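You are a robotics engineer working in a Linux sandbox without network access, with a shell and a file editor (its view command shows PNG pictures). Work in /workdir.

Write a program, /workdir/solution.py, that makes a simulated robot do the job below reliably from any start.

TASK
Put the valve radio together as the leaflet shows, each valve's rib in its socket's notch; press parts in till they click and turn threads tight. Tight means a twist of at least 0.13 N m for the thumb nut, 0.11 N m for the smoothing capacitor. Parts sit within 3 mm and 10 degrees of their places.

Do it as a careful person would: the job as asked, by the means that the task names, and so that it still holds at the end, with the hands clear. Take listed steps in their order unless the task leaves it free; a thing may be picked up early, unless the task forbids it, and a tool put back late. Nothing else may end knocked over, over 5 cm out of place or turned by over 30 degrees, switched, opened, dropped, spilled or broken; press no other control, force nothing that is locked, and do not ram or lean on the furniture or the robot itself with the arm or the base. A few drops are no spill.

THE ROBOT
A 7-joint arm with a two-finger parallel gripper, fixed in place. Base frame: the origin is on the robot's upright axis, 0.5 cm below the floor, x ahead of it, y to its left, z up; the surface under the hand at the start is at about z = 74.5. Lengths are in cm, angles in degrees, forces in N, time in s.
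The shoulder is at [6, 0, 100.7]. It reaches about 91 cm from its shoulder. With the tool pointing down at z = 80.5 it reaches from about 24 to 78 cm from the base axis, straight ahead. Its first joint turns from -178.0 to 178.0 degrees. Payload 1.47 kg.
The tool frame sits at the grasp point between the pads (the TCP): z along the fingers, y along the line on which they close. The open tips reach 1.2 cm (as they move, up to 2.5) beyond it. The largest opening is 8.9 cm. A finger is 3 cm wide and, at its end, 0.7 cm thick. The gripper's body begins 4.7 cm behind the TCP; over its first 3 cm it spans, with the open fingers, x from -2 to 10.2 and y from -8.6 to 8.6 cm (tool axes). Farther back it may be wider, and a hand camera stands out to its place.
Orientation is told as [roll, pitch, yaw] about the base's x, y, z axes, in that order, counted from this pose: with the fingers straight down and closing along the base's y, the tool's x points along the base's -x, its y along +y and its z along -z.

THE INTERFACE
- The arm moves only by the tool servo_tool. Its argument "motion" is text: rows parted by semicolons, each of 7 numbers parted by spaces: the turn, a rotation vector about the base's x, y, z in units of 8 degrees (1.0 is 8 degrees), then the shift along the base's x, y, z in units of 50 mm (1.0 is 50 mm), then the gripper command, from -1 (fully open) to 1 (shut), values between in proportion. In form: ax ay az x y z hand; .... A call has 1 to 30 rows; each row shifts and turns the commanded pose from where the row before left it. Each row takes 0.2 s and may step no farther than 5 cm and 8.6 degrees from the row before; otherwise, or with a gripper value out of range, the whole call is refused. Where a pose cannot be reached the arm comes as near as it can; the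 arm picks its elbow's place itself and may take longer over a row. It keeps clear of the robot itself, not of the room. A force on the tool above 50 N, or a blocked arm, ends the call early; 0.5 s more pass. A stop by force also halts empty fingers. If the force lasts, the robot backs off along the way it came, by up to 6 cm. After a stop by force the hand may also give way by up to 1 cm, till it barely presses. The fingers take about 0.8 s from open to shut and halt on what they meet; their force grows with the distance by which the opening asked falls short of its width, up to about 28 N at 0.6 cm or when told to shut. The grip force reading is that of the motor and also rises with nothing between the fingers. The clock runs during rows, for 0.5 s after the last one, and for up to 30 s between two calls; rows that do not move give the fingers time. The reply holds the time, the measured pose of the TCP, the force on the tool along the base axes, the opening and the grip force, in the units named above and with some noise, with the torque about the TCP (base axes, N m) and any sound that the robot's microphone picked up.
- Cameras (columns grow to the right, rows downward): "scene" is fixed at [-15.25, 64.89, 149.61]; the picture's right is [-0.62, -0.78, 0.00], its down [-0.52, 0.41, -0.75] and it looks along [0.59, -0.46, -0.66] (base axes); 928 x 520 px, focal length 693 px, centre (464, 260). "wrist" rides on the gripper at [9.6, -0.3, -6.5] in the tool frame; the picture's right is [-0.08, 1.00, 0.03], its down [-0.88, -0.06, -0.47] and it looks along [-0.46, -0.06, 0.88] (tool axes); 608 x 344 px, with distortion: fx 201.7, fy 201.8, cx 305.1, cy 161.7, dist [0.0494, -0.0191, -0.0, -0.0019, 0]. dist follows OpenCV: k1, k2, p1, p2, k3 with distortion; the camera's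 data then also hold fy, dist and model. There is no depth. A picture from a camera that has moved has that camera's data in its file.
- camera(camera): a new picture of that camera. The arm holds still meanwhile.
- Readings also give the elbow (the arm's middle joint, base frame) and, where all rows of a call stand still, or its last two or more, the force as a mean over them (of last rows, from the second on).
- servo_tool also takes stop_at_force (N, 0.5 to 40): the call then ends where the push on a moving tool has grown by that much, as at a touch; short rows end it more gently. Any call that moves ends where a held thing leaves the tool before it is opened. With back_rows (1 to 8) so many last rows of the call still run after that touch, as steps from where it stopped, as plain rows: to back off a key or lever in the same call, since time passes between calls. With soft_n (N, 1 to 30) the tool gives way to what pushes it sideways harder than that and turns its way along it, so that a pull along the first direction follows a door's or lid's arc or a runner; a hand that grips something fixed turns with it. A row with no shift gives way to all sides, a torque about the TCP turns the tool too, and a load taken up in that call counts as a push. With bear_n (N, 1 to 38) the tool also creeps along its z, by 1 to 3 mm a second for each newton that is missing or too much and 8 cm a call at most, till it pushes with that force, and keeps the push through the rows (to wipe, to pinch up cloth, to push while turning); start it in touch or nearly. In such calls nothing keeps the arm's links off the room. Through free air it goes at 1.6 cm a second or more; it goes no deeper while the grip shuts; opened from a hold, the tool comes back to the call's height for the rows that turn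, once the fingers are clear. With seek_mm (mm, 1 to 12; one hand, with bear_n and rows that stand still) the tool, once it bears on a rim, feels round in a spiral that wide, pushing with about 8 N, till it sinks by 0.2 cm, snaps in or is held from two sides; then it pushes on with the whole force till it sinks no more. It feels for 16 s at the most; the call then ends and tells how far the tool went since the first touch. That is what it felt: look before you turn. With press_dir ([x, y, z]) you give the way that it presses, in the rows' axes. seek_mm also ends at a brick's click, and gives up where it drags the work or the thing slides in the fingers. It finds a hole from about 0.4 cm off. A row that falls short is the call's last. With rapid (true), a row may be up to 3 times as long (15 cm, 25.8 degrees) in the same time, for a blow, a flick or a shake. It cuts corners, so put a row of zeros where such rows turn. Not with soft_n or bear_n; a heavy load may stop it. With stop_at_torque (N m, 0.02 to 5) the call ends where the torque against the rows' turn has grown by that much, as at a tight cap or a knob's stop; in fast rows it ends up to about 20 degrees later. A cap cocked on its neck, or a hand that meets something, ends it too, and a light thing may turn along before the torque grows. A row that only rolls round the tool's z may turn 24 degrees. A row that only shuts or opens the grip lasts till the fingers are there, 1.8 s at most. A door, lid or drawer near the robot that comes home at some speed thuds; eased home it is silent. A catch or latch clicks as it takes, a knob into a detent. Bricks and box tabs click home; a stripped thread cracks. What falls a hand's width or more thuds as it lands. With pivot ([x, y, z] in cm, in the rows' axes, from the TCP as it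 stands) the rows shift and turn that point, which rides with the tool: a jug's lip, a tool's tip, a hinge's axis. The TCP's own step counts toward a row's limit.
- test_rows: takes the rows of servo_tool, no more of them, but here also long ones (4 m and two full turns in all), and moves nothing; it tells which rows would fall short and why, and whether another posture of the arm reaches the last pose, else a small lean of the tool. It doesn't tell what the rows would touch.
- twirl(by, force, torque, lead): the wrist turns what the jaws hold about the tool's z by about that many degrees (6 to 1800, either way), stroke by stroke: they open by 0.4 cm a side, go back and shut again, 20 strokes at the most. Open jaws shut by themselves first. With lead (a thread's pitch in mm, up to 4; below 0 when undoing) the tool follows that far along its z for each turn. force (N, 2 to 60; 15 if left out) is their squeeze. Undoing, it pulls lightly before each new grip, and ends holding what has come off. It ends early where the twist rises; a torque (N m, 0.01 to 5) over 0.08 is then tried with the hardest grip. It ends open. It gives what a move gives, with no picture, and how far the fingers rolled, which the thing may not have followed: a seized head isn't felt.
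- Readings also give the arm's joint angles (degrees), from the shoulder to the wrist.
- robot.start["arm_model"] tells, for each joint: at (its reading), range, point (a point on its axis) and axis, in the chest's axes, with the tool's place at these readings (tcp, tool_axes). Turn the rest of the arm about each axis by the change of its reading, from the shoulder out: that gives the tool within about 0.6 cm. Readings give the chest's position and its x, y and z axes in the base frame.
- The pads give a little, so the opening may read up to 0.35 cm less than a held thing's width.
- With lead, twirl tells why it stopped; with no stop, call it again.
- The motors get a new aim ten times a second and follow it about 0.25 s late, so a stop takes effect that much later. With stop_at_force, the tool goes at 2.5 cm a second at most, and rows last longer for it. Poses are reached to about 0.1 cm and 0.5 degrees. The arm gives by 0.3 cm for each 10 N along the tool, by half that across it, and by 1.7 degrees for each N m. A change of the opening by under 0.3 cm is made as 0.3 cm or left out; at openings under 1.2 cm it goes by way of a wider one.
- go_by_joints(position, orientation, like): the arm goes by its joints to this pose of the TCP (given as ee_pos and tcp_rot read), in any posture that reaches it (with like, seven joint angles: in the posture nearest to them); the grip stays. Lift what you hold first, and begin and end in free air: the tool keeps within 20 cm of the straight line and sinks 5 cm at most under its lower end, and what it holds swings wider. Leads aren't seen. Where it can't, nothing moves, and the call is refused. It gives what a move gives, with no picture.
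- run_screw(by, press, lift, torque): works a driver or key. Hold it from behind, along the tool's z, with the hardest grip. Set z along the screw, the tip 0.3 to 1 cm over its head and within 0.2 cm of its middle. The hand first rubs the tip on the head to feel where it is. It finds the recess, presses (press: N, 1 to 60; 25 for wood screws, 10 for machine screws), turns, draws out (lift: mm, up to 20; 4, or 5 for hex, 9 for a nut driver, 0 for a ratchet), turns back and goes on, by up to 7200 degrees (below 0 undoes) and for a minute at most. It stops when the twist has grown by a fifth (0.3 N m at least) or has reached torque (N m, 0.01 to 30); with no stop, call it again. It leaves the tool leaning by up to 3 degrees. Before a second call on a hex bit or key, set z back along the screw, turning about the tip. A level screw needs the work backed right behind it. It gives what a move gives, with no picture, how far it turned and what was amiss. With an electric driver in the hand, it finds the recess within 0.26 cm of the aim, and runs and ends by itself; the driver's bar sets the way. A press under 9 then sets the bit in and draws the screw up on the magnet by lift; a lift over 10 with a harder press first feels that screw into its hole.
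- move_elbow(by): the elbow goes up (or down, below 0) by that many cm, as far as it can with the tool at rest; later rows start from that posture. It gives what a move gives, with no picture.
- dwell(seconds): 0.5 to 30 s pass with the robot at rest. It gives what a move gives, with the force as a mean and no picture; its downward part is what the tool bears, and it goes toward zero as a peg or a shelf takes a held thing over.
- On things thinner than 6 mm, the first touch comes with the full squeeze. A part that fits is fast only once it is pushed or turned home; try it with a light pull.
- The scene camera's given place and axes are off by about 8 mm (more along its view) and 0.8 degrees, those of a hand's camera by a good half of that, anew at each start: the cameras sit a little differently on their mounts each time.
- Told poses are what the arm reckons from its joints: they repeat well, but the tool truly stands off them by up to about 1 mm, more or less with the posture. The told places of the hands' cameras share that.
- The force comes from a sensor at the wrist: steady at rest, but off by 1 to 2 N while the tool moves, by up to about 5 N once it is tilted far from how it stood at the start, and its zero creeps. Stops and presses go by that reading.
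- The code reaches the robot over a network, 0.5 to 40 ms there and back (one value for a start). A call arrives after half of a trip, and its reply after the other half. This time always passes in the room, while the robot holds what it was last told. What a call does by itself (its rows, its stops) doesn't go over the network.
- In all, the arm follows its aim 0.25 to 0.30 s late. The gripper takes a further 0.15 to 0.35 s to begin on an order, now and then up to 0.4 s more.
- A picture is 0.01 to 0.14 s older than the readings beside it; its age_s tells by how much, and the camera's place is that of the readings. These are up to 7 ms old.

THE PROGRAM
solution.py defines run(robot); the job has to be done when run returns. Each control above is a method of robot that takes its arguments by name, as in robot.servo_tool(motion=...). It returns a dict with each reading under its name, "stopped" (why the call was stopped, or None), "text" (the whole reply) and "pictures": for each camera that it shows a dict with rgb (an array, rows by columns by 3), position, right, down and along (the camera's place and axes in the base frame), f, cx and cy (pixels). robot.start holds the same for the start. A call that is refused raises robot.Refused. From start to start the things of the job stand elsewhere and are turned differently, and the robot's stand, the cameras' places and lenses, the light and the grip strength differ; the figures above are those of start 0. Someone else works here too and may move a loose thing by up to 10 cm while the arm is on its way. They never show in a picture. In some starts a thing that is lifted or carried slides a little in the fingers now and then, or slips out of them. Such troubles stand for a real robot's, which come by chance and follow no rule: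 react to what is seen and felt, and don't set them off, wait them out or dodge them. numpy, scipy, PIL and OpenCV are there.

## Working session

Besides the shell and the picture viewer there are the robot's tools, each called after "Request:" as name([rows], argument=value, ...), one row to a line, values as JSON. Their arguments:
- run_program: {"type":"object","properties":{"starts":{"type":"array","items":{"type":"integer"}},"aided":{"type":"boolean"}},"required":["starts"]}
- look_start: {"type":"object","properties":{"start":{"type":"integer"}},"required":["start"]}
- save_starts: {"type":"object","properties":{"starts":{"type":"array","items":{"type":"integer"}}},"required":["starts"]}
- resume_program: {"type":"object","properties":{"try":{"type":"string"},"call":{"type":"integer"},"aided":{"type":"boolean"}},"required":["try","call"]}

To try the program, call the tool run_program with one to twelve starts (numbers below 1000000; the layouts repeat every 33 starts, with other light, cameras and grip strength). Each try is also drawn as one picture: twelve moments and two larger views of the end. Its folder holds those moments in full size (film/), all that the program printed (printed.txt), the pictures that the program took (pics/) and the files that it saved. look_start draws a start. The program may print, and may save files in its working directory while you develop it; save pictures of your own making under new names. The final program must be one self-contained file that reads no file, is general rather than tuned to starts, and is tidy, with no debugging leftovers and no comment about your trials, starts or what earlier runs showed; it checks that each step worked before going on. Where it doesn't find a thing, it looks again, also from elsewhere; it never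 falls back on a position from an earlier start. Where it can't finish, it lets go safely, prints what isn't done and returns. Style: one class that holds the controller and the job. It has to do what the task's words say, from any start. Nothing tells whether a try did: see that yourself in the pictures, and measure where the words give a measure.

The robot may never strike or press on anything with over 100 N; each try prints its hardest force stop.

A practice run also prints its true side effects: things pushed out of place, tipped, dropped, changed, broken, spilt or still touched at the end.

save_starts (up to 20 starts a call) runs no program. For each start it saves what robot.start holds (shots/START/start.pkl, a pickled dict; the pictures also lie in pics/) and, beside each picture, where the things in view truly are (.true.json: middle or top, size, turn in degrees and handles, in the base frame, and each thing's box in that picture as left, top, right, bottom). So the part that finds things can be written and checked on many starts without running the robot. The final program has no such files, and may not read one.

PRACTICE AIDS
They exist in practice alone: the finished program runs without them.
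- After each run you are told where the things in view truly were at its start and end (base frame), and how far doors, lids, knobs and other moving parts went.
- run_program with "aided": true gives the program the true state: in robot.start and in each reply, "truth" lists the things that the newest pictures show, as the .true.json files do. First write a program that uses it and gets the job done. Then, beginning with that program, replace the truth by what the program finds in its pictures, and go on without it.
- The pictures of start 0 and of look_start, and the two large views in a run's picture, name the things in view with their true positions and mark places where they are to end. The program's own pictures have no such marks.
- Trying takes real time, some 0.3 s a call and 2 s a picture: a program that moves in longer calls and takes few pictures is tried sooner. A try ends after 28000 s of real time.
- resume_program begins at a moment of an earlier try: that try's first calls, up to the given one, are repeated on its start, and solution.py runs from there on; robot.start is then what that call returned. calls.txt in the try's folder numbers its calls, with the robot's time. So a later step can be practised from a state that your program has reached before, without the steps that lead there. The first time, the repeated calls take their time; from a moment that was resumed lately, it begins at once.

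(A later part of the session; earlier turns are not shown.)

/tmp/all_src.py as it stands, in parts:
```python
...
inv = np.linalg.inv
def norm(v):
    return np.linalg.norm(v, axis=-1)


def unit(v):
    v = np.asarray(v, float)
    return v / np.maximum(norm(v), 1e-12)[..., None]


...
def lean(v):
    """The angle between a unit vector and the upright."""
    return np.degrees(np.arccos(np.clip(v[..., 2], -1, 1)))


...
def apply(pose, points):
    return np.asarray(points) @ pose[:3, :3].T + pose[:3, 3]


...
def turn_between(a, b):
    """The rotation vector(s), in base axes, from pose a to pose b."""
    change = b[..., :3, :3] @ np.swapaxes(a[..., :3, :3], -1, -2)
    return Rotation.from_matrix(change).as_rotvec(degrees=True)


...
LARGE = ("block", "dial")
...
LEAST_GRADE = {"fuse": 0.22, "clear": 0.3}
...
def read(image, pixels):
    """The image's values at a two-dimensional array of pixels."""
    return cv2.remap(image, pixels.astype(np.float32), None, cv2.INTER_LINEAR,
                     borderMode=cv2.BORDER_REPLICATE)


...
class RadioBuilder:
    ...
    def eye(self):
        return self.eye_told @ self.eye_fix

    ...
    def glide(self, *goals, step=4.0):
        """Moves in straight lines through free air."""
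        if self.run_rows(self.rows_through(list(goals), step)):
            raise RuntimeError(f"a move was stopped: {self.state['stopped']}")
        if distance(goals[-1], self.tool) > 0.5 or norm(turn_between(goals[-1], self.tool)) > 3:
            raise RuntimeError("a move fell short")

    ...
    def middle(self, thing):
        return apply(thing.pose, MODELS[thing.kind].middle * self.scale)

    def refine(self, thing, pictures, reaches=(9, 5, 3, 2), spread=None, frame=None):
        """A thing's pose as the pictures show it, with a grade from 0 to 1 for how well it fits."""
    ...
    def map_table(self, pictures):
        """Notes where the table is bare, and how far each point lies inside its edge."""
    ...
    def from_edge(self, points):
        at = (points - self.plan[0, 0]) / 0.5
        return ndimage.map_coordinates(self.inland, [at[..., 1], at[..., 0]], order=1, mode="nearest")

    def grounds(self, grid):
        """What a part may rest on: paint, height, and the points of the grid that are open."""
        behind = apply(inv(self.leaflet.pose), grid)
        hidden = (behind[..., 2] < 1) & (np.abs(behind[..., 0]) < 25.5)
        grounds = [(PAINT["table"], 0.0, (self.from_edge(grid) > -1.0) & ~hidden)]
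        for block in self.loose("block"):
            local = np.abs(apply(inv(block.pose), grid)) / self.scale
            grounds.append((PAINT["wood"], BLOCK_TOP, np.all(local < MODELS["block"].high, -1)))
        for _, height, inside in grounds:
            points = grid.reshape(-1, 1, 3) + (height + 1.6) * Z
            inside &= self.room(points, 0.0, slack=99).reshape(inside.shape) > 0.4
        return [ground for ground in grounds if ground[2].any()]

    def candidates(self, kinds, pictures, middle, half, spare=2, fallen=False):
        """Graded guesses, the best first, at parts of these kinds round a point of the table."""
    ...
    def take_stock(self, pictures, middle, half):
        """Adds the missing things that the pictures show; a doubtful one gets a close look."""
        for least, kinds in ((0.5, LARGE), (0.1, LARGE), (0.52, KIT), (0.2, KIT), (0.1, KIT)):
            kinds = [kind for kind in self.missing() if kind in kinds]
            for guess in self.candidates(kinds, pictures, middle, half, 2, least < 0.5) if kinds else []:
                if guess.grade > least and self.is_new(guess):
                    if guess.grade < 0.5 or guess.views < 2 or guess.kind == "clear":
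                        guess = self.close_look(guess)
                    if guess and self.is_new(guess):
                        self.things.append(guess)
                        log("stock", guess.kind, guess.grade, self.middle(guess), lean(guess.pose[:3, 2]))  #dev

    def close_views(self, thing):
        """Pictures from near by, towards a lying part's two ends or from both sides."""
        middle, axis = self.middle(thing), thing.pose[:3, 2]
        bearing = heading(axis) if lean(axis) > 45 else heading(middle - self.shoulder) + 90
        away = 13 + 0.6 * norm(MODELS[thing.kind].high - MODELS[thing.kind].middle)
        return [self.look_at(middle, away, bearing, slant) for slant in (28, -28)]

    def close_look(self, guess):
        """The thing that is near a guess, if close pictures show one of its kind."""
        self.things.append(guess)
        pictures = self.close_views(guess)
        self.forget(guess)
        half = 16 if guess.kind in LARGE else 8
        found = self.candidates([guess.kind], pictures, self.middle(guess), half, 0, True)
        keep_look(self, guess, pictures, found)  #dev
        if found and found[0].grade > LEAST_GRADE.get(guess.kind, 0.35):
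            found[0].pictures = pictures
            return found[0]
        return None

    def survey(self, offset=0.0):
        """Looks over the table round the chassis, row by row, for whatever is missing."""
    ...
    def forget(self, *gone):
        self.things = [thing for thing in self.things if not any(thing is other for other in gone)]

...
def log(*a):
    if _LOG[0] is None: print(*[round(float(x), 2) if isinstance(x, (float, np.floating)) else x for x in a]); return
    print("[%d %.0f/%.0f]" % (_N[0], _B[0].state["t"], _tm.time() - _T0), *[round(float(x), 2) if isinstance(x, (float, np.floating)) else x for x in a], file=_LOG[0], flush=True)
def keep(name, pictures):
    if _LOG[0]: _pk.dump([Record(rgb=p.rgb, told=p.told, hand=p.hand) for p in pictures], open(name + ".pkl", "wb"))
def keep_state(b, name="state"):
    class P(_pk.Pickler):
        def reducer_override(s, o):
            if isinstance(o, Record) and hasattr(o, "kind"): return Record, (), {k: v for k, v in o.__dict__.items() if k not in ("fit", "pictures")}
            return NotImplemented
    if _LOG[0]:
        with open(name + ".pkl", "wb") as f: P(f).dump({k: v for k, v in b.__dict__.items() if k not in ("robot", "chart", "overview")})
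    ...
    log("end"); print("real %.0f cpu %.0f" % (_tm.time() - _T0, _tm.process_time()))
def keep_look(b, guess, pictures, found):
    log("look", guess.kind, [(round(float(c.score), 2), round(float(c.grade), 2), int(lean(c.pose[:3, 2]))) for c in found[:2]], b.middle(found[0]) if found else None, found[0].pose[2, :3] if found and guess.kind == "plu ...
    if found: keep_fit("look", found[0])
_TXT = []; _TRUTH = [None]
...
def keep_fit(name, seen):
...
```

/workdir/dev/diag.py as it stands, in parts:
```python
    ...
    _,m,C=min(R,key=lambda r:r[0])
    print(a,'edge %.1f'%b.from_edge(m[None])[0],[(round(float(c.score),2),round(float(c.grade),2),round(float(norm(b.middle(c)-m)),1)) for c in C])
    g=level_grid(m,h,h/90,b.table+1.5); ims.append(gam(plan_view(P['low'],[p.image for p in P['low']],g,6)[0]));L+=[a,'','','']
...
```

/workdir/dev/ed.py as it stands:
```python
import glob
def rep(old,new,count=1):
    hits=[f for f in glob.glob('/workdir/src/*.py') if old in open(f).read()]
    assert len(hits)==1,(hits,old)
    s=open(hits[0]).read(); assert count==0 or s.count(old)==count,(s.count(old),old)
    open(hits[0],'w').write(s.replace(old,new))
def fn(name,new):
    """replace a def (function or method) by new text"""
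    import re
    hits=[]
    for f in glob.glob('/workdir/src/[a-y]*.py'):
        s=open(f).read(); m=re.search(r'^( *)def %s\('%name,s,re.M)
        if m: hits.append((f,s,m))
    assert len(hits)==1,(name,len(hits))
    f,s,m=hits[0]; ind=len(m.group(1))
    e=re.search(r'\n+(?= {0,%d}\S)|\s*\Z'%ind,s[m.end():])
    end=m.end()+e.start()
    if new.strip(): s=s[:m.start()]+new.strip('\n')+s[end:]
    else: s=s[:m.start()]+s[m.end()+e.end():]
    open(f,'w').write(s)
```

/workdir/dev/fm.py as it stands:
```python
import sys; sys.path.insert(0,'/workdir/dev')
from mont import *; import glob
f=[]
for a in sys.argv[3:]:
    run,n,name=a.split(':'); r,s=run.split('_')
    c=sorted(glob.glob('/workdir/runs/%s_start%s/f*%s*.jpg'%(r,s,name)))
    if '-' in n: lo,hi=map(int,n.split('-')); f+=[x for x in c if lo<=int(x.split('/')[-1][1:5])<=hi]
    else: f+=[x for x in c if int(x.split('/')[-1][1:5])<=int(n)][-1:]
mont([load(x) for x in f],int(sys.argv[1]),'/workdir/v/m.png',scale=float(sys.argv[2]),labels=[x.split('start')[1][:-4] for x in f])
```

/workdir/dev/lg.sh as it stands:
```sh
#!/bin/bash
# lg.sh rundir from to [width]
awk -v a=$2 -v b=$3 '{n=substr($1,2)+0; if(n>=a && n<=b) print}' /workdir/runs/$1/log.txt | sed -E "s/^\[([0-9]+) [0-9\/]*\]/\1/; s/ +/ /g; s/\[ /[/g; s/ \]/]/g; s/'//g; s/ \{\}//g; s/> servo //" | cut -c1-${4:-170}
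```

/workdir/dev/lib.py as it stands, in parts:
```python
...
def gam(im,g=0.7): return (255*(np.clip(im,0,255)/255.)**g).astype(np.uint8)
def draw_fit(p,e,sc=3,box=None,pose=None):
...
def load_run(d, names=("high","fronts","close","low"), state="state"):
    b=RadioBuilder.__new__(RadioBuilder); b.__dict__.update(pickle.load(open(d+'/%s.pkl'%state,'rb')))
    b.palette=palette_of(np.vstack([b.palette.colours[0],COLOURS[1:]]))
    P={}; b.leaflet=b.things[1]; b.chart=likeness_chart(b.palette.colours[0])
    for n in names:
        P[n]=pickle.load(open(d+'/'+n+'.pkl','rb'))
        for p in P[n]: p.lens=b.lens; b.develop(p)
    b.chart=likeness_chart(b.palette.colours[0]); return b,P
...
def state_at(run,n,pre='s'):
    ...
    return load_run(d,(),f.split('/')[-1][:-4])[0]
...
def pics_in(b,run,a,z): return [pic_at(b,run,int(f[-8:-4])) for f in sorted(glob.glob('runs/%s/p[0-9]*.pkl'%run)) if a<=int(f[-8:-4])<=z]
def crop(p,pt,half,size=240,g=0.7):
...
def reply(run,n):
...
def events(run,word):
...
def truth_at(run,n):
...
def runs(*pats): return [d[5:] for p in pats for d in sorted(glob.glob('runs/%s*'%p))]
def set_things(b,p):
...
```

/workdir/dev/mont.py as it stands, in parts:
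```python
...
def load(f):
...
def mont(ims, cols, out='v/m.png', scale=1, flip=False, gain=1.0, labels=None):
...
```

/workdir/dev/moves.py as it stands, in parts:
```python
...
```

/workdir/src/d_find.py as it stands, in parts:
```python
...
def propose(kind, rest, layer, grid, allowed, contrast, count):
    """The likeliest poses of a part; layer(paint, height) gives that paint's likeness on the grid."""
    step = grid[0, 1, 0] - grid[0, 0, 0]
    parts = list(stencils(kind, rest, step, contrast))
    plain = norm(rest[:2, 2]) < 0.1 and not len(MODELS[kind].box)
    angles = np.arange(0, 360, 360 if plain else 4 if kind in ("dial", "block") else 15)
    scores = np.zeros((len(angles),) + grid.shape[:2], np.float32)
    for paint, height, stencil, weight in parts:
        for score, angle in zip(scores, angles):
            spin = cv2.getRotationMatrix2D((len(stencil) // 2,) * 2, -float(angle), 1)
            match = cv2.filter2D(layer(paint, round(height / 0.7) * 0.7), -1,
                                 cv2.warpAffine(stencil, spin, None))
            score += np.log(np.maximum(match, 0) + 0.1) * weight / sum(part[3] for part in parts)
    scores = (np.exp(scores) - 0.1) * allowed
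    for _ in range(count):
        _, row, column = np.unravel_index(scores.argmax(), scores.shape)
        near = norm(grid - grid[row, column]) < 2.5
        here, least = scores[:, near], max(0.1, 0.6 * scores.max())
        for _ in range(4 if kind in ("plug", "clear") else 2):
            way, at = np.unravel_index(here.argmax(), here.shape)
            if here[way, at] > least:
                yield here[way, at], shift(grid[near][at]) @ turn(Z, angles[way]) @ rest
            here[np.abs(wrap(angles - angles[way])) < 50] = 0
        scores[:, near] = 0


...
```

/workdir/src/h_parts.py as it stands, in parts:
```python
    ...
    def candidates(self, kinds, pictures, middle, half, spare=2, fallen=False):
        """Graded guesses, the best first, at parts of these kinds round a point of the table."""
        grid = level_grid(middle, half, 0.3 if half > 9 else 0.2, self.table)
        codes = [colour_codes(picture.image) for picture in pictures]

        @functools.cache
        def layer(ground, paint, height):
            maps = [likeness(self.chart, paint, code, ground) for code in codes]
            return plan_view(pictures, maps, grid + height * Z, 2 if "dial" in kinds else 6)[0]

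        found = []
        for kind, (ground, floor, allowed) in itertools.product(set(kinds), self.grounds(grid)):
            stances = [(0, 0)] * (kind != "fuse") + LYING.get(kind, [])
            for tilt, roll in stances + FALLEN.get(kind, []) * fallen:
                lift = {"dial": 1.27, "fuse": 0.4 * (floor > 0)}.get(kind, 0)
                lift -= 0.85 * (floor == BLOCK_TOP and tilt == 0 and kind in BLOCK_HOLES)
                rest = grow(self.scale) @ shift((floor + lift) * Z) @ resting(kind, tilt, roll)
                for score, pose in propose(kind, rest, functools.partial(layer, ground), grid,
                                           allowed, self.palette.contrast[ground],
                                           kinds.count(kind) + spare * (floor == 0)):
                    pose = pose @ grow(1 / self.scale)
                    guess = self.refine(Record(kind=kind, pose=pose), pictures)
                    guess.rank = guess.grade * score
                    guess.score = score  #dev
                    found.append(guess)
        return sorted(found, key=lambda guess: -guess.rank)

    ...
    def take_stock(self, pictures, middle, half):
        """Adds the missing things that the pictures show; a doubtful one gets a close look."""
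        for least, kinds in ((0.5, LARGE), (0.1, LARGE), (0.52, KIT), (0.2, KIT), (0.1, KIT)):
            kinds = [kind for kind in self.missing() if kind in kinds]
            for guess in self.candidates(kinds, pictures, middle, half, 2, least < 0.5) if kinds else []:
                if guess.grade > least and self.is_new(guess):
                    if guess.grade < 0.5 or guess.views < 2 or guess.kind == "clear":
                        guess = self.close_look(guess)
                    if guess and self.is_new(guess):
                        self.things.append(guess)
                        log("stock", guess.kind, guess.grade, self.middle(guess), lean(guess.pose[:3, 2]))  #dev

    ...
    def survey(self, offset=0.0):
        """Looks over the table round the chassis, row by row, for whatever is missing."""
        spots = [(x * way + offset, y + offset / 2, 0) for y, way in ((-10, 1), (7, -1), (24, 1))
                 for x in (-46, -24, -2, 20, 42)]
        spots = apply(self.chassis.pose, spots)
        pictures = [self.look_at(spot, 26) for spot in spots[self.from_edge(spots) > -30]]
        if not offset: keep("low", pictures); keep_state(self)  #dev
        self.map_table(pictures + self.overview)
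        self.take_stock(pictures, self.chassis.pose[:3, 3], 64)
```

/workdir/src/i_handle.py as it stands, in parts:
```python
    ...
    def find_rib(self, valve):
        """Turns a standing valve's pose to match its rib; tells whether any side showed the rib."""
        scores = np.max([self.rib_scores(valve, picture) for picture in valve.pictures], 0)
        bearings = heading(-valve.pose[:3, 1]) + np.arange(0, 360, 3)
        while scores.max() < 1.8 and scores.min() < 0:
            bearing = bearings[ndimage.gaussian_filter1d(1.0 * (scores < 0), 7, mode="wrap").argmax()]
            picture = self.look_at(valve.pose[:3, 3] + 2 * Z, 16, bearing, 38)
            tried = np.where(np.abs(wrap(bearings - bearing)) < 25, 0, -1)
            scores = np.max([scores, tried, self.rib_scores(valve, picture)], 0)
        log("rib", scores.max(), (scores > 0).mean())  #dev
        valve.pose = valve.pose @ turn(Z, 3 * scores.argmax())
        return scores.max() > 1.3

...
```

```bash
cd /workdir && sed -i 's/return scores.max() > 1.3/return scores.max() > 1.45/' src/i_handle.py; dev/lg.sh 015_start23 425 608 140 | grep -vE "^[0-9]+ (\{|after)" | head -16; dev/lg.sh 015_start24 505 716 140 | grep -vE "^[0-9]+ (\{|after)"| head -16; dev/lg.sh 015_start24 755 805 140 | grep -vE "^[0-9]+ (\{|after)"; dev/lg.sh 015_start27 570 746 140 | grep -E "look|put|forget|stock" | head -14; rm v/m.png; python3 dev/fm.py 6 0.8 015_23:425-520:look_clear 015_24:505-600:look_clear 015_24:775-795:can 015_27:585-600:can 015_23:690-705:can
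```

```text
429 look clear [(0.63, 0.58, 81), (0.22, 0.13, 0)] [37.62 68.59 75.31] 
429 plan clear 11.15 lean 26.97 65.0 to [20.95 50.64 73.62] 0.0
434 last look 0.18 [-0.01 0.02]
442 put down 0.08
451 look clear [(0.23, 0.08, 84), (0.28, 0.04, 81)] [14.42 43.32 75.13] 
466 look clear [(0.23, 0.15, 86), (0.41, 0.04, 0)] [14.64 42.33 75.25] 
472 look clear [(0.21, 0.08, 81), (0.2, 0.07, 75)] [14.79 42.71 75.33] 
479 look clear [(0.22, 0.05, 74), (0.16, 0.04, 83)] [26.15 24.21 75.08] 
577 look clear [(0.38, 0.09, 0), (0.24, 0.1, 84)] [14.34 42.29 77.59] 
584 look clear [(0.19, 0.32, 83), (0.16, 0.38, 84)] [48.2 37.11 75.18] 
584 stock clear 0.32 [48.2 37.11 75.18] 83.3
591 look clear [(0.2, 0.28, 77), (0.15, 0.18, 78)] [45.2 42.1 75.09] 
608 look clear [(0.21, 0.37, 82), (0.22, 0.28, 81)] [53.93 27.14 75.16] 
608 stock clear 0.37 [53.93 27.14 75.16] 82.44
608 TROUBLE the clear was not found [(mount, 1704), (make_ready, 1611), (locate, 1358)]
510 look clear [(0.58, 0.57, 81), (0.37, 0.23, 0)] [23.82 71.6 76.31] 
510 plan clear 3.93 lean 8.84 8.84 to [7.74 49.6 75.58] 81.16
514 last look 0.73 [0.06 -0.11]
521 put down 0.69
530 look clear [(0.61, 0.63, 81), (0.34, 0.02, 0)] [3.83 50.34 76.23] 
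530 plan clear 3.8 lean 37.25 44.0 to [5.9 47.81 74.43] 0.0
534 last look 0.55 [0.02 -0.03]
538 POSTURE [95.82 50.09 -0.14 68.44 -9.86 104.35 -13.02] [80.1 53.2 26.1 67.5 -25.2 108.1 -3.]
540 put down 0.18
549 look clear [(0.24, 0.09, 84), (0.45, 0.05, 0)] [-1.54 40.05 76.11] 
564 look clear [(0.53, 0.11, 0), (0.23, 0.08, 85)] [-1.48 39.95 78.42] 
572 look clear [(0.45, 0.2, 0), (0.32, 0.07, 78)] [19.39 18.47 78.52] 
578 look clear [(0.34, 0.11, 0), (0.24, 0.07, 86)] [-1.38 39.79 78.34] 
586 look clear [(0.33, 0.06, 73), (0.21, 0.02, 86)] [19.76 18.44 75.8] 
639 look clear [(0.25, 0.15, 71), (0.17, 0.06, 79)] [14.27 24.54 75.91] 
645 look clear [(0.3, 0.2, 0), (0.27, 0.06, 82)] [7.17 30.83 78.47] 
755 look shield [(0.75, 0.74, 0), (0.17, 0.07, 88)] [-5.73 58.82 77.68] 
755 plan shield 0.39 lean 0.0 0.01 to [31.07 42.88 78.33] 0.01
759 last look 0.7 [0.04 0.02]
766 in hand 0.77 0.8 [0.12 -0. -0.01] [-0. 0.65 0.]
766 chassis 0.36 [-0.02 0.03] 0.01
769 LEFT shield 0.02 of 5.8
780 top at 0.01
781 DONE shield False 0.01
789 look can [(0.76, 0.76, 92), (0.55, 0.46, 87)] [12.41 57.51 75.77] 
789 plan can 4.64 lean 34.92 58.0 to [8.37 55.32 74.43] 0.0
793 last look 0.0 [0.05 0.01]
793 TROUBLE the can has been moved [(mount, 1704), (make_ready, 1628), (take, 1552)]
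800 look can [(0.76, 0.71, 92), (0.64, 0.4, 93)] [12.43 57.52 75.8] 
800 plan can 4.89 lean 27.24 65.0 to [8.37 55.32 74.43] 0.0
804 last look 0.05 [0.04 0.03]
804 TROUBLE the can has been moved [(mount, 1704), (make_ready, 1628), (take, 1552)]
595 look can [(0.71, 0.72, 93), (0.5, 0.37, 90)] [18.22 43.51 75.88] 
599 last look 0.36 [0.42 -0.48]
606 look can [(0.77, 0.73, 93), (0.54, 0.47, 89)] [18.29 43.56 75.95] 
610 last look 0.39 [0.2 -0.29]
618 put down 0.14
627 look can [(0.63, 0.81, 0), (0.63, 0.81, 0)] [12.87 52.28 77.37] 
631 last look 0.78 [-0.16 0.01]
664 look can [(0.59, 0.58, 91), (0.42, 0.34, 87)] [25.53 46.55 75.92] 
669 last look 0.63 [-0.08 0.2]
676 put down -0.16
684 look can [(0.76, 0.77, 93), (0.66, 0.49, 87)] [28. 47.64 75.85] 
688 last look 0.46 [-0.11 -0.07]
695 put down 0.14
705 look can [(0.47, 0.22, 73), (0.37, 0.23, 74)] [24.63 49.88 75.98] 
```

View /workdir/v/m.png

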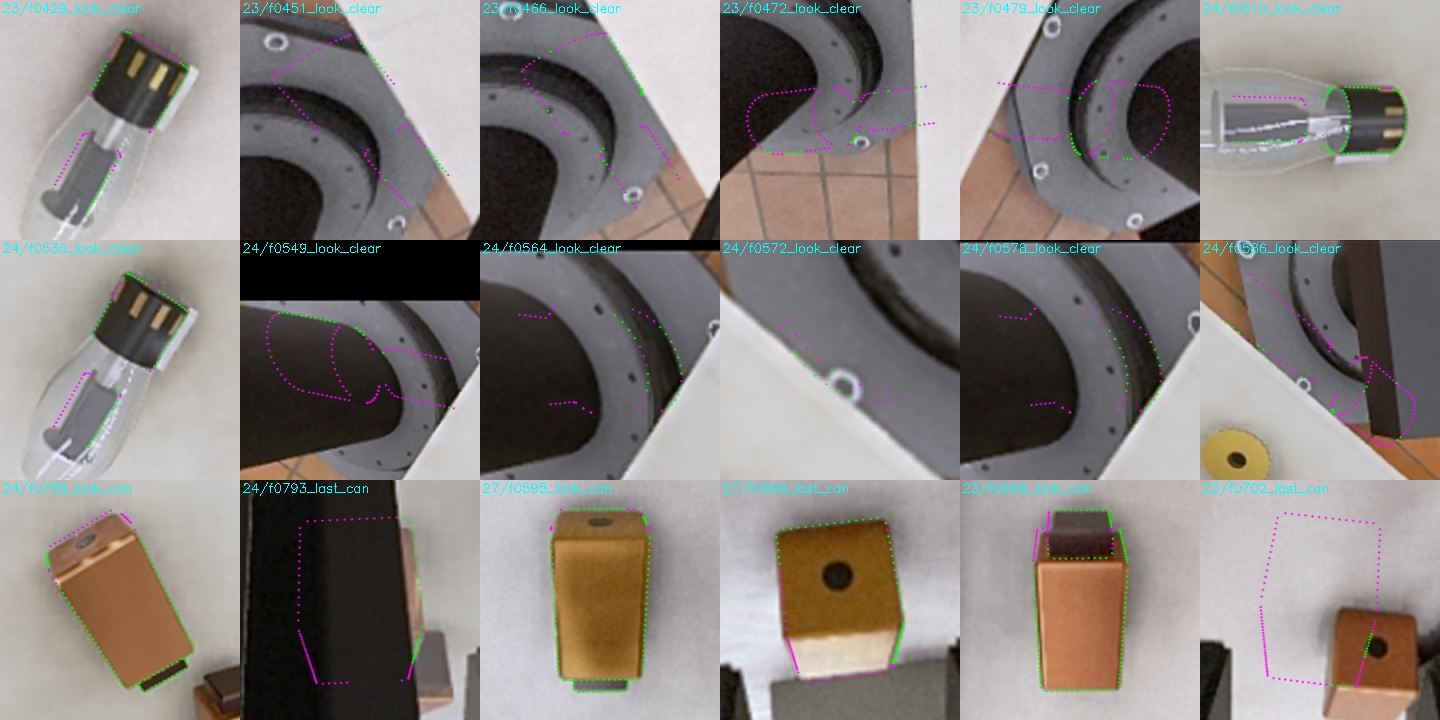

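```bash
cd /workdir && cat > dev/pv.py <<'E'
exec(open('/workdir/dev/lib.py').read())
ims=[];L=[]
for a in sys.argv[3:]:
    run,n=a.split(':'); r,s=run.split('_'); c=sorted(glob.glob('runs/%s_start%s/p[0-9]*.pkl'%(r,s)))
    if '-' in n: lo,hi=map(int,n.split('-')); f=[x for x in c if lo<=int(x[-8:-4])<=hi]
    else: f=[x for x in c if int(x[-8:-4])<=int(n)][-1:]
    for x in f: ims.append(gam(pickle.load(open(x,'rb'))['rgb'])); L.append(s+':'+x[-8:-4])
mont(ims,int(sys.argv[1]),scale=float(sys.argv[2]),labels=L)
E
rm v/m.png; python3 dev/pv.py 3 0.75 015_24:793 015_24:804 015_24:816 015_27:688-705; dev/lg.sh 015_start27 660 706 140 | grep -E "plan|POST"; python3 dev/moves.py 015_start27 | tr '|' '\n' | grep can | tr '\n' '|'
```

```text
664 plan can 2.79 lean 1.58 1.58 to [26.2 45.35 76.17] 91.58
684 plan can 4.58 lean 28.52 65.0 to [25.27 49.82 74.6] 0.0
692 POSTURE [45.72 43.25 0.74 77.6 48.21 95.98 -140.91] [18.9 50.4 41.6 80. 23.4 84.2 -127.6]
693 POSTURE [45.72 53.25 0.74 77.6 48.21 95.98 -140.91] [21.6 59.5 36.8 80.2 23. 83.9 -127.5]
 613(612) can 18.3 43.5 79.0 t90 | 614(613) can 13.4 51.5 85.6 t10 | 615(614) can 12.6 52.4 86.3 t4 | 616(614) can 12.6 52.3 80.5 t4 | 617(616) can 12.6 52.4 79.0 t4 | 618(617) can 12.6 52.3 77.5 t4 | 635(634) can 35.9 30.5 85.2 t0 | 636(635) can 35.8 30.5 83.6 t0 | 639(638) can 35.8 30.6 82.9 t0 | 640(639) can 35.8 30.6 81.4 t0 | 672(671) can 25.5 46.6 79.1 t90 | 673(672) can 29.1 50.3 88.6 t80 | 674(672) can 27.8 47.6 79.2 t90 | 675(674) can 27.8 47.5 77.8 t90 | 676(675) can 27.8 47.6 76.0 t90 | 692(673) can 27.3 51.8 89.2 t8 | 693(672) can 25.4 49.8 80.4 t3 | 694(693) can 25.3 49.8 78.9 t3 | 695(694) can 25.4 49.8 77.5 t3 |
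```

View /workdir/v/m.png

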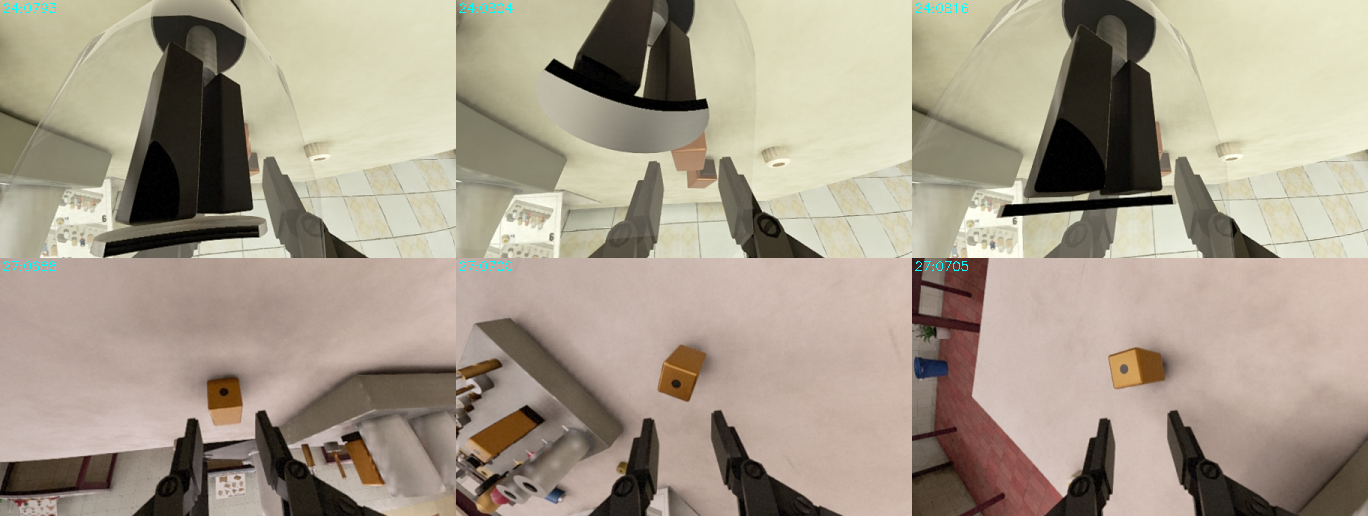

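```bash
cd /workdir && cat > /tmp/e.py <<'E'
exec(open('/workdir/dev/ed.py').read())
rep('(self.from_edge(grid) > -1.0) & ~hidden','(self.from_edge(grid) > 0.4) & ~hidden')
fn('close_look','''
    def close_look(self, guess):
        """The thing that is near a guess, if close pictures show one of its kind."""
        self.things.append(guess)
        pictures = self.close_views(guess)
        self.forget(guess)
        large = guess.kind in LARGE
        found = self.candidates([guess.kind], pictures, self.middle(guess), 16 if large else 7,
                                0 if large else 1, True)[:1]
        best = max(found + [self.refine(guess, pictures)], key=lambda seen: seen.grade)
        keep_look(self, guess, pictures, best)  #dev
        best.pictures = pictures
        return best if best.grade > LEAST_GRADE.get(guess.kind, 0.35) else None
''')
rep('''def keep_look(b, guess, pictures, found):
    log("look", guess.kind, [(round(float(c.score), 2), round(float(c.grade), 2), int(lean(c.pose[:3, 2]))) for c in found[:2]], b.middle(found[0]) if found else None, found[0].pose[2, :3] if found and guess.kind == "plug" else "")
    if found: keep_fit("look", found[0])''','''def keep_look(b, guess, pictures, c):
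    log("look", guess.kind, [(round(float(getattr(c, "score", -1)), 2), round(float(c.grade), 2), int(lean(c.pose[:3, 2])))], b.middle(c), c.pose[2, :3] if guess.kind == "plug" else "")
    keep_fit("look", c)''')
rep('> 0.5 or norm(turn_between(goals[-1], self.tool)) > 3','> 1.0 or norm(turn_between(goals[-1], self.tool)) > 4')
E
python3 /tmp/e.py; cat > dev/looks.py <<'E'
import os; os.environ['OMP_NUM_THREADS']=os.environ['OPENBLAS_NUM_THREADS']='1'
exec(open('/workdir/dev/lib.py').read()); cv2.setNumThreads(1); log=lambda *a:None
def cases(run,kinds):
    b=load_run('runs/'+run,())[0]
    for n,lk in events(run,'look '):
        kind=lk.split()[1]
        if kind not in kinds: continue
        P=pics_in(b,run,n-14,n)[-2:]
        if len(P)<2: continue
        A=sum(np.eye(3)-np.outer(p.pose[:3,2],p.pose[:3,2]) for p in P); aim=np.linalg.solve(A,sum((np.eye(3)-np.outer(p.pose[:3,2],p.pose[:3,2]))@p.pose[:3,3] for p in P))
        T=[x for x in truth_at(run,n) if x['kind']==kind and norm((x['centre']-aim)[:2])<4]
        if not T: continue
        T=T[0]; set_things(b,P[0]); b.things=[t for t in b.things if not(t.kind==kind and norm((b.middle(t)-T['centre'])[:2])<3)]
        yield b,n,kind,P,T
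def one(run):
    R=[]
    for b,n,kind,P,T in cases(run,sys.argv[2].split(',')):
        C=b.candidates([kind],P,T['centre']+(1,1,0),7,1,True)
        if not C: R.append((kind,T['tilt']>45,run[-2:],n,0,np.ones(3)*9,0)); continue
        c=C[0]; e=b.middle(c)-T['centre']; ax=unit(c.pose[:3,2]*(1,1,0)) if T['tilt']>45 else X
        R.append((kind,T['tilt']>45,run[-2:],n,c.grade,np.array([e@ax,e@np.cross(Z,ax),e[2]]),lean(c.pose[:3,2])-T['tilt']))
    return R
if __name__=='__main__':
    from multiprocessing import Pool
    with Pool(2) as p: R=sum(p.map(one,runs(*sys.argv[1].split(',')),1),[])
    for key in sorted({r[:2] for r in R}):
        Q=[r for r in R if r[:2]==key]; G=[r for r in Q if norm(r[5])<0.6 and abs(r[6])<15]
        print(key,len(Q),'grade',np.percentile([r[4] for r in G],[0,50]),'err',np.mean([r[5] for r in G],0),np.std([r[5] for r in G],0),'tilt %.1f'%np.mean([r[6] for r in G]),[(r[2],r[3],round(float(r[4]),2)) for r in Q if not any(r is g for g in G) or r[4]<0.4])
E
time python3 dev/looks.py 015 grey,red,gold,clear,shield,can,capacitor,nut,knob
```

```text
('can', False) 16 grade [0.67 0.75] err [-0.02 -0.02 -0.1 ] [0.04 0.06 0.06] tilt 0.0 [('27', 705, 0.22), ('27', 721, 0.22)]
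('can', True) 24 grade [0.51 0.71] err [ 0.03 -0.03 -0.11] [0.05 0.06 0.06] tilt 2.7 []
('capacitor', False) 7 grade [0.65 0.72] err [-0.01  0.    0.04] [0.04 0.06 0.05] tilt 0.0 [('25', 729, 0.12)]
('capacitor', True) 9 grade [0.73 0.84] err [-0.    0.04 -0.08] [0.05 0.04 0.05] tilt -0.0 []
('clear', False) 14 grade [0.36 0.46] err [-0.02  0.   -0.11] [0.03 0.06 0.08] tilt 0.0 [('23', 466, 0.4), ('23', 472, 0.37), ('24', 549, 0.37), ('24', 564, 0.36)]
('clear', True) 16 grade [0.44 0.62] err [-0.   -0.06  0.05] [0.06 0.06 0.11] tilt -1.3 []
('gold', False) 11 grade [0.76 0.8 ] err [-0.01 -0.01  0.1 ] [0.06 0.05 0.04] tilt 0.0 [('25', 371, 0.09)]
('gold', True) 11 grade [0.67 0.81] err [-0.    0.   -0.01] [0.06 0.07 0.08] tilt -1.1 [('26', 319, 0.32)]
('grey', False) 23 grade [0.54 0.62] err [-0.   -0.02 -0.04] [0.1  0.08 0.07] tilt 0.0 [('25', 147, 0.05)]
('grey', True) 26 grade [0.61 0.73] err [-0.01 -0.09  0.02] [0.06 0.06 0.09] tilt -1.1 []
('knob', False) 17 grade [0.38 0.68] err [-0.02 -0.01 -0.  ] [0.04 0.05 0.05] tilt 0.0 [('25', 1415, 0.38)]
('nut', False) 24 grade [0.46 0.59] err [ 0.01 -0.01  0.01] [0.04 0.1  0.04] tilt 0.0 [('24', 99, 0.65), ('24', 1178, 0.58), ('24', 1259, 0.52), ('25', 1309, 0.47), ('26', 831, 0.43), ('26', 864, 0.4), ('26', 882, 0.37), ('26', 900, 0.58), ('27', 91, 0.45), ('27', 116, 0.66), ('28', 1041, 0.58)]
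('nut', True) 1 grade [0.6 0.6] err [ 0.05 -0.01 -0.04] [0. 0. 0.] tilt -0.3 []
('red', False) 7 grade [0.61 0.73] err [0.01 0.01 0.06] [0.05 0.05 0.05] tilt 0.0 []
('red', True) 11 grade [0.72 0.77] err [ 0.01 -0.03 -0.01] [0.07 0.05 0.05] tilt -0.8 []
('shield', False) 17 grade [0.44 0.67] err [0.02 0.   0.04] [0.04 0.05 0.07] tilt 0.0 [('24', 755, 0.0)]
real	0m36.462s
user	1m7.411s
sys	0m0.483s
```

```bash
cd /workdir && cat > dev/look1.py <<'E'
__name__='x'; exec(open('/workdir/dev/looks.py').read()); ims=[];L=[]
for a in sys.argv[1:]:
    run,n0,kind=a.split(':'); run=run.replace('_','_start')
    for b,n,kind,P,T in cases(run,[kind]):
        if n!=int(n0): continue
        C=b.candidates([kind],P,T['centre']+(1,1,0),7,1,True)
        print(a,T['tilt'],'edge %.1f'%b.from_edge(T['centre'][None])[0],' '.join('s%.2f g%.2f t%d d%.1f,'%(c.score,c.grade,lean(c.pose[:3,2]),norm(b.middle(c)-T['centre'])) for c in C[:6]))
        ims+=[crop(p,T['centre'],2.2 if kind in('nut','knob','plug') else 6,170) for p in P]+[draw_fit(*C[0].fit.views[0],1.7) if C and C[0].fit.views else ims[-1]*0]; L+=[a,'','']
        break
mont(ims,9,labels=L)
E
rm v/m.png; python3 dev/look1.py 015_27:705:can 015_25:729:capacitor 015_25:371:gold 015_26:319:gold 015_25:147:grey 015_24:755:shield 015_24:99:nut 015_24:1178:nut 015_26:831:nut 015_26:900:nut 015_27:116:nut 015_25:1415:knob
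```

```text
015_27:705:can 0 edge 24.3 s0.47 g0.22 t74 d1.6, s0.37 g0.22 t75 d1.7, s0.23 g0.31 t178 d0.4, s0.23 g0.31 t178 d0.4, s0.48 g0.13 t0 d0.5, s0.48 g0.13 t0 d0.5,
015_25:729:capacitor 0 edge -0.4 s0.43 g0.12 t100 d2.4, s0.38 g0.13 t94 d2.7, s0.41 g0.11 t78 d2.4, s0.33 g0.05 t83 d2.9, s0.15 g0.03 t0 d2.2,
015_25:371:gold 0 edge -1.5 s0.15 g0.09 t84 d3.7, s0.15 g0.08 t0 d0.8, s0.14 g0.03 t91 d3.4, s0.13 g0.04 t90 d3.4,
015_26:319:gold 90 edge -2.4 s0.28 g0.32 t86 d1.9, s0.61 g0.06 t0 d2.9, s0.19 g0.05 t90 d3.5, s0.13 g0.06 t87 d3.3,
015_25:147:grey 0 edge -2.7 s0.13 g0.05 t91 d8.8, s0.12 g0.04 t87 d9.9,
015_24:755:shield 0 edge -1.6 
015_24:99:nut 0 edge 3.9 s0.68 g0.65 t90 d0.1, s0.68 g0.64 t86 d0.1, s0.46 g0.77 t0 d0.0, s0.11 g0.06 t91 d6.8, s0.11 g0.06 t88 d6.8,
015_24:1178:nut 0 edge 29.3 s0.70 g0.58 t93 d4.9, s0.71 g0.58 t86 d4.9, s0.43 g0.47 t0 d0.1, s0.46 g0.36 t84 d0.2, s0.46 g0.35 t89 d0.2, s0.39 g0.21 t0 d6.2,
015_26:831:nut 0 edge 9.0 s0.50 g0.43 t112 d0.1, s0.40 g0.53 t0 d0.1, s0.50 g0.31 t66 d0.1, s0.21 g0.31 t73 d6.0, s0.21 g0.26 t90 d5.9, s0.19 g0.15 t0 d5.8,
015_26:900:nut 0 edge 19.0 s0.70 g0.58 t109 d0.2, s0.70 g0.49 t69 d0.2, s0.50 g0.64 t0 d0.1,
015_27:116:nut 0 edge 3.8 s0.68 g0.66 t110 d0.2, s0.68 g0.58 t69 d0.2, s0.41 g0.63 t0 d0.2,
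015_25:1415:knob 0 edge 12.7 s0.33 g0.38 t0 d0.1, s0.18 g0.32 t87 d0.8, s0.18 g0.00 t87 d0.7,
```

View /workdir/v/m.png

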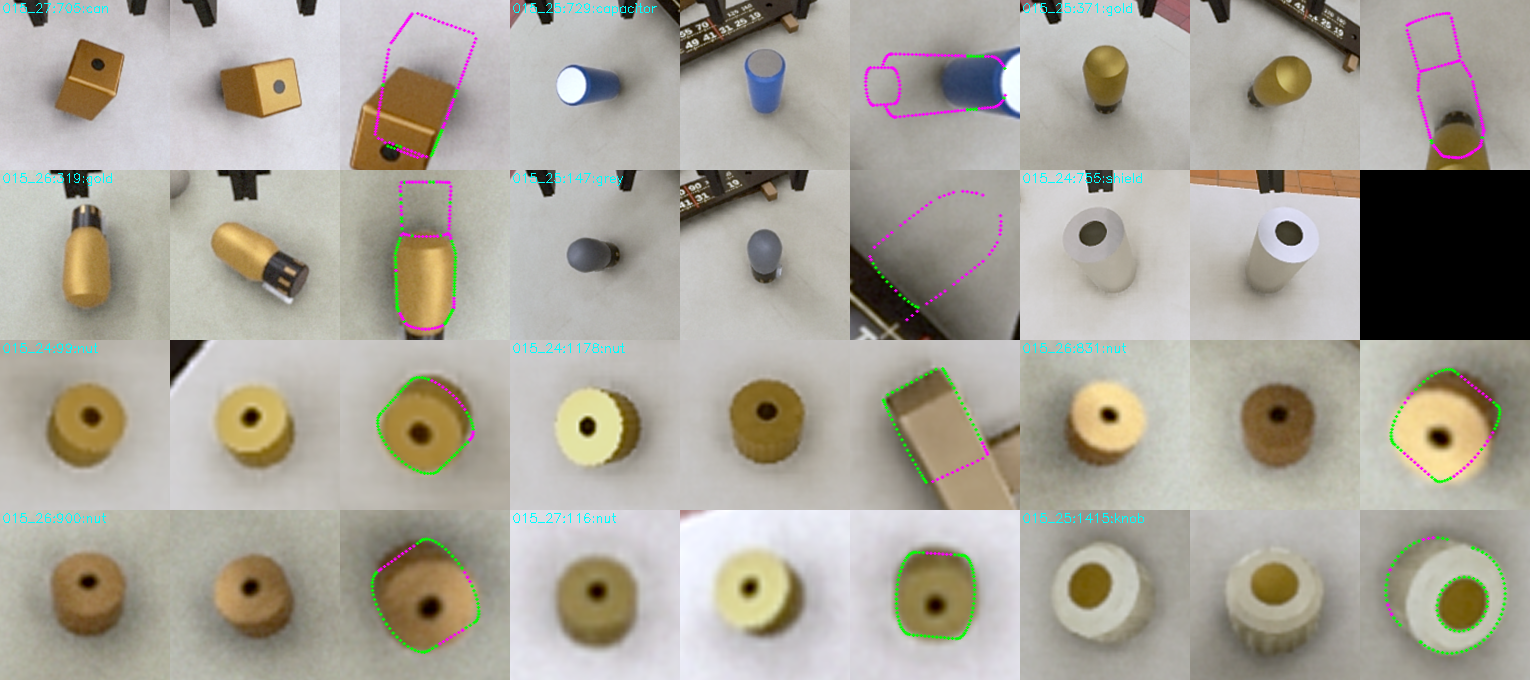

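```bash
cd /workdir && cat > /tmp/e.py <<'E'
exec(open('/workdir/dev/ed.py').read())
rep('''    plain = norm(rest[:2, 2]) < 0.1 and not len(MODELS[kind].box)
    angles = np.arange(0, 360, 360 if plain else 4 if kind in ("dial", "block") else 15)
''','''    angles, apart = np.arange(0, 360, 4 if kind in LARGE else 15), 50
    if norm(rest[:2, 2]) < 0.1 and kind not in LARGE:
        angles, apart = np.arange(0, HANDLING[kind].repeat if len(MODELS[kind].box) else 1, 22.5), 10
''')
rep('''range(4 if kind in ("plug", "clear") else 2):''','''range(4 if kind in ("plug", "clear") or apart < 50 else 2):''')
rep('angles[way])) < 50] = 0','angles[way])) < apart] = 0')
rep('guess.rank = guess.grade * score\n','guess.rank = guess.grade * score * (1 if (tilt, roll) in stances else 0.5)\n')
rep('''                                0 if large else 1, True)[:1]''','''                                0 if large else 1, self.setbacks > 0)[:1]''')
rep('middle, half, 2, least < 0.5) if kinds','middle, half, 2, least < 0.2 or self.setbacks > 0) if kinds')
rep('''        if not offset: keep("low", pictures); keep_state(self)  #dev
        self.map_table(pictures + self.overview)
''','''        self.map_table(pictures + self.overview)
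        if not offset: keep("low", pictures); keep_state(self)  #dev
''')
E
python3 /tmp/e.py; sed -i "s/b=load_run('runs\/'+run,())\[0\]/b=state_at(run,200)/" dev/looks.py; dev/lg.sh 015_start28 1035 1080 150 | grep -vE "^[0-9]+ (\{|after)"; python3 dev/look1.py 015_27:705:can $(grep "look nut" runs/015_start28/log.txt | tail -2 | sed -E 's/^\[([0-9]+).*/015_28:\1:nut/'); echo; dev/lg.sh 015_start26 672 712 200 | grep -A12 "LEFT cap"; dev/lg.sh 015_start22 836 856 150
```

```text
1041 look nut [(0.7, 0.57, 111), (0.7, 0.47, 107)] [29. -1.85 75.23] 
1041 plan nut 27.93 lean 1.81 1.81 to [43.83 -18.42 75.8] 111.81
1045 last look 0.45 [-0.03 0.03]
1049 z 80.31 F [-0.2 -0.2 0.4] T [0.04 0. -0.02] open 0.00 {stopped: stopped in row 1: the held thing left the tool; the commanded pose is now the mea
1049 TROUBLE a move was stopped: stopped in row 1: the held thing left the tool; the commanded pose is now the measured one [(mount, 1704), (make_read
1060 stock nut 0.73 [29.71 -2.59 75.41] 89.71
1068 look nut [(0.65, 0.54, 113), (0.65, 0.39, 76)] [29.75 -2.53 75.46] 
1068 plan nut 26.64 lean 6.22 6.22 to [45.91 -18.25 75.82] 113.78
1074 last look 0.23 [-0.03 0.27]
1077 TROUBLE the nut is not in the fingers as it should be [(mount, 1704), (make_ready, 1628), (take, 1559), (check_grip, 1563)]
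1078 TROUBLE NoneType object has no attribute index [(recover, 1732)]
1079 TROUBLE NoneType object has no attribute index [(recover, 1732)]
1080 CRASH Traceback (most recent call last):
1080 end
015_27:705:can 0 edge 24.3 s0.39 g0.71 t0 d0.2, s0.41 g0.34 t0 d0.2, s0.47 g0.22 t74 d1.6, s0.37 g0.22 t75 d1.7, s0.45 g0.15 t0 d0.6, s0.48 g0.13 t0 d0.5,
015_28:1041:nut 0 edge 5.9 s0.44 g0.63 t0 d0.1, s0.69 g0.58 t112 d0.1, s0.69 g0.45 t68 d0.1, s0.35 g0.15 t90 d6.8, s0.35 g0.12 t89 d6.8, s0.20 g0.10 t0 d6.8,
015_28:1068:nut 90 edge 6.4 s0.65 g0.60 t89 d0.1, s0.65 g0.59 t89 d0.1, s0.36 g0.39 t0 d0.2, s0.21 g0.10 t73 d6.5, s0.21 g0.10 t106 d6.4, s0.14 g0.06 t0 d7.3,

841 look dial [(0.5, 0.61, 0), (0.5, 0.61, 0)] [46.93 -33.04 74.4] 
841 pointer -0.75 1.36 [0.39, 0.62, 0.61]
841 plan dial 2.12 lean 0.0 0.0 to [29.31 8.23 80.5] 0.0
845 last look 0.67 [-0.05 0.07]
850 z 87.40 F [-0.3 0.4 0.] T [-0.08 -0.07 0.04] open 3.68 {stopped: stopped in row 19: the held thing left the tool; the commanded pose is now the me
850 TROUBLE a move was stopped: stopped in row 19: the held thing left the tool; the commanded pose is now the measured one [(mount, 1708), (travel, 1
851 z 92.37 F [-0.3 0.5 -0.2] T [-0.08 -0.05 0.03] open 0.00 {heard: thud}
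853 TROUBLE the dial is not in the fingers as it should be [(recover, 1732), (put_down, 1592), (check_grip, 1563)]
```

```bash
cd /workdir && cat > /tmp/a.py <<'E'
exec(open('/workdir/dev/lib.py').read())
run='015_start22'; b=state_at(run,850)
for n in range(847,853):
    r=reply(run,n); print(n,r['ee_pos'],r['tcp_rot'],r['opening'],'chassis',apply(inv(b.chassis.pose),r['ee_pos']),'edge',b.from_edge(np.array([r['ee_pos']])),[(t['centre'],t['yaw'],t['tilt']) for t in truth_at(run,n) if t['kind']=='dial'])
E
python3 /tmp/a.py; n=$(grep "LEFT cap" runs/015_start26/log.txt | sed -E 's/^\[([0-9]+).*/\1/'); dev/lg.sh 015_start26 $((n-3)) $((n+14)) 230; for s in 22 23 24 25 27 28; do grep -hE "LEFT (cap|nut)" runs/015_start$s/log.txt | awk '{printf "%s %s  ", $4,$5}'; grep -ho "fingers rolled': [0-9]*" runs/015_start$s/log.txt | awk '{printf "%s ", $3}'; echo; done
```

```text
847 [46.95, -33.07, 76.15] [0.3, -0.2, 173.7] 4.83 chassis [38.43  8.33  3.12] edge [21.14] [(array([ 47. , -33.1,  74.4]), -6.0, 0)]
848 [46.89, -33.03, 79.15] [0.3, -0.3, 173.7] 4.83 chassis [38.39  8.27  6.12] edge [21.08] [(array([ 46.9, -33. ,  77.4]), -6.0, 0)]
849 [50.27, -35.63, 100.4] [12.0, 18.5, 175.6] 4.83 chassis [41.23 11.46 27.37] edge [24.37] [(array([ 50.8, -36. ,  98.8]), -4.0, 22)]
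850 [29.34, 8.26, 87.4] [0.0, 0.4, 94.3] 3.68 chassis [-4.07 -6.23 14.37] edge [6.96] [(array([16.3,  6.7, 35.3]), -119.0, 117)]
851 [29.28, 8.26, 92.37] [-0.1, 0.4, 94.3] 0.0 chassis [-4.07 -6.29 19.34] edge [6.91] [(array([19.3,  6.1,  4.9]), -91.0, 180)]
852 [48.39, -35.39, 78.08] [0.5, -0.3, 60.0] 0.0 chassis [40.85  9.6   5.05] edge [22.54] [(array([19.3,  6.1,  4.9]), -91.0, 180)]
654 in hand 0.17 0.14 [0.36 -0. -0.31] [0. 9.1 -0.]
654 chassis 0.34 [-0.02 -0.06] 0.02
656 LEFT capacitor 0.28 of 0.92
658 {bear_n: 5, stop_at_torque: 0.15} z 85.75 F [-0.1 -0.9 5.2] T [0.01 0.22 0.04] open 2.64
659 > twirl {by: 900, force: 20, torque: 0.16, lead: 2} z 85.75 F [1.5 0. 0.] T [0.01 0.23 0.02] open 3.89 {fingers rolled: 900.0, strokes: 6}
660 > twirl {by: 900, force: 20, torque: 0.16, lead: 2} z 85.91 F [1.2 0.5 -0.1] T [-0.07 0.19 0.02] open 3.89 {fingers rolled: 900.0, strokes: 6}
661 > twirl {by: 900, force: 20, torque: 0.16, lead: 2} z 86.04 F [1.4 0.3 0.] T [-0.05 0.21 0.01] open 3.89 {fingers rolled: 900.0, strokes: 6}
662 > twirl {by: 900, force: 20, torque: 0.16, lead: 2} z 86.26 F [1.2 0.2 0.] T [-0.02 0.19 0.02] open 3.89 {fingers rolled: 900.0, strokes: 6}
669 top at 0.89
670 DONE capacitor False 0.89
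capacitor 0.63  nut 0.42  nut 0.43  770 216 900 900 63 880 900 116 
capacitor 0.61  nut 0.51  nut 0.71  900 192 900 900 666 900 900 681 
capacitor 0.75  nut 0.83  nut 0.41  900 21 900 900 84 900 900 63 
capacitor 0.7  nut 0.57  nut 0.81  900 258 900 900 679 900 900 703 
capacitor 0.49  nut 0.43  nut 0.5  900 63 900 900 343 900 900 324 
capacitor 0.5  796 
```

```bash
cd /workdir && n=$(grep "LEFT cap" runs/015_start26/log.txt | sed -E 's/^\[([0-9]+).*/\1/'); rm v/m.png; python3 dev/pv.py 3 0.8 015_26:$((n-3))-$((n+14)); python3 -c "
import sys; sys.path.insert(0,'dev')
from mont import *; import glob
print(sorted(glob.glob('runs/015_start25/film/*')))"
```

```text
['runs/015_start25/film/00_0s.png', 'runs/015_start25/film/01_60s.png', 'runs/015_start25/film/02_140s.png', 'runs/015_start25/film/03_237s.png', 'runs/015_start25/film/04_378s.png', 'runs/015_start25/film/05_581s.png', 'runs/015_start25/film/06_954s.png', 'runs/015_start25/film/07_1177s.png', 'runs/015_start25/film/08_1486s.png', 'runs/015_start25/film/09_1830s.png', 'runs/015_start25/film/10_2270s.png', 'runs/015_start25/film/11_2727s.png']
```

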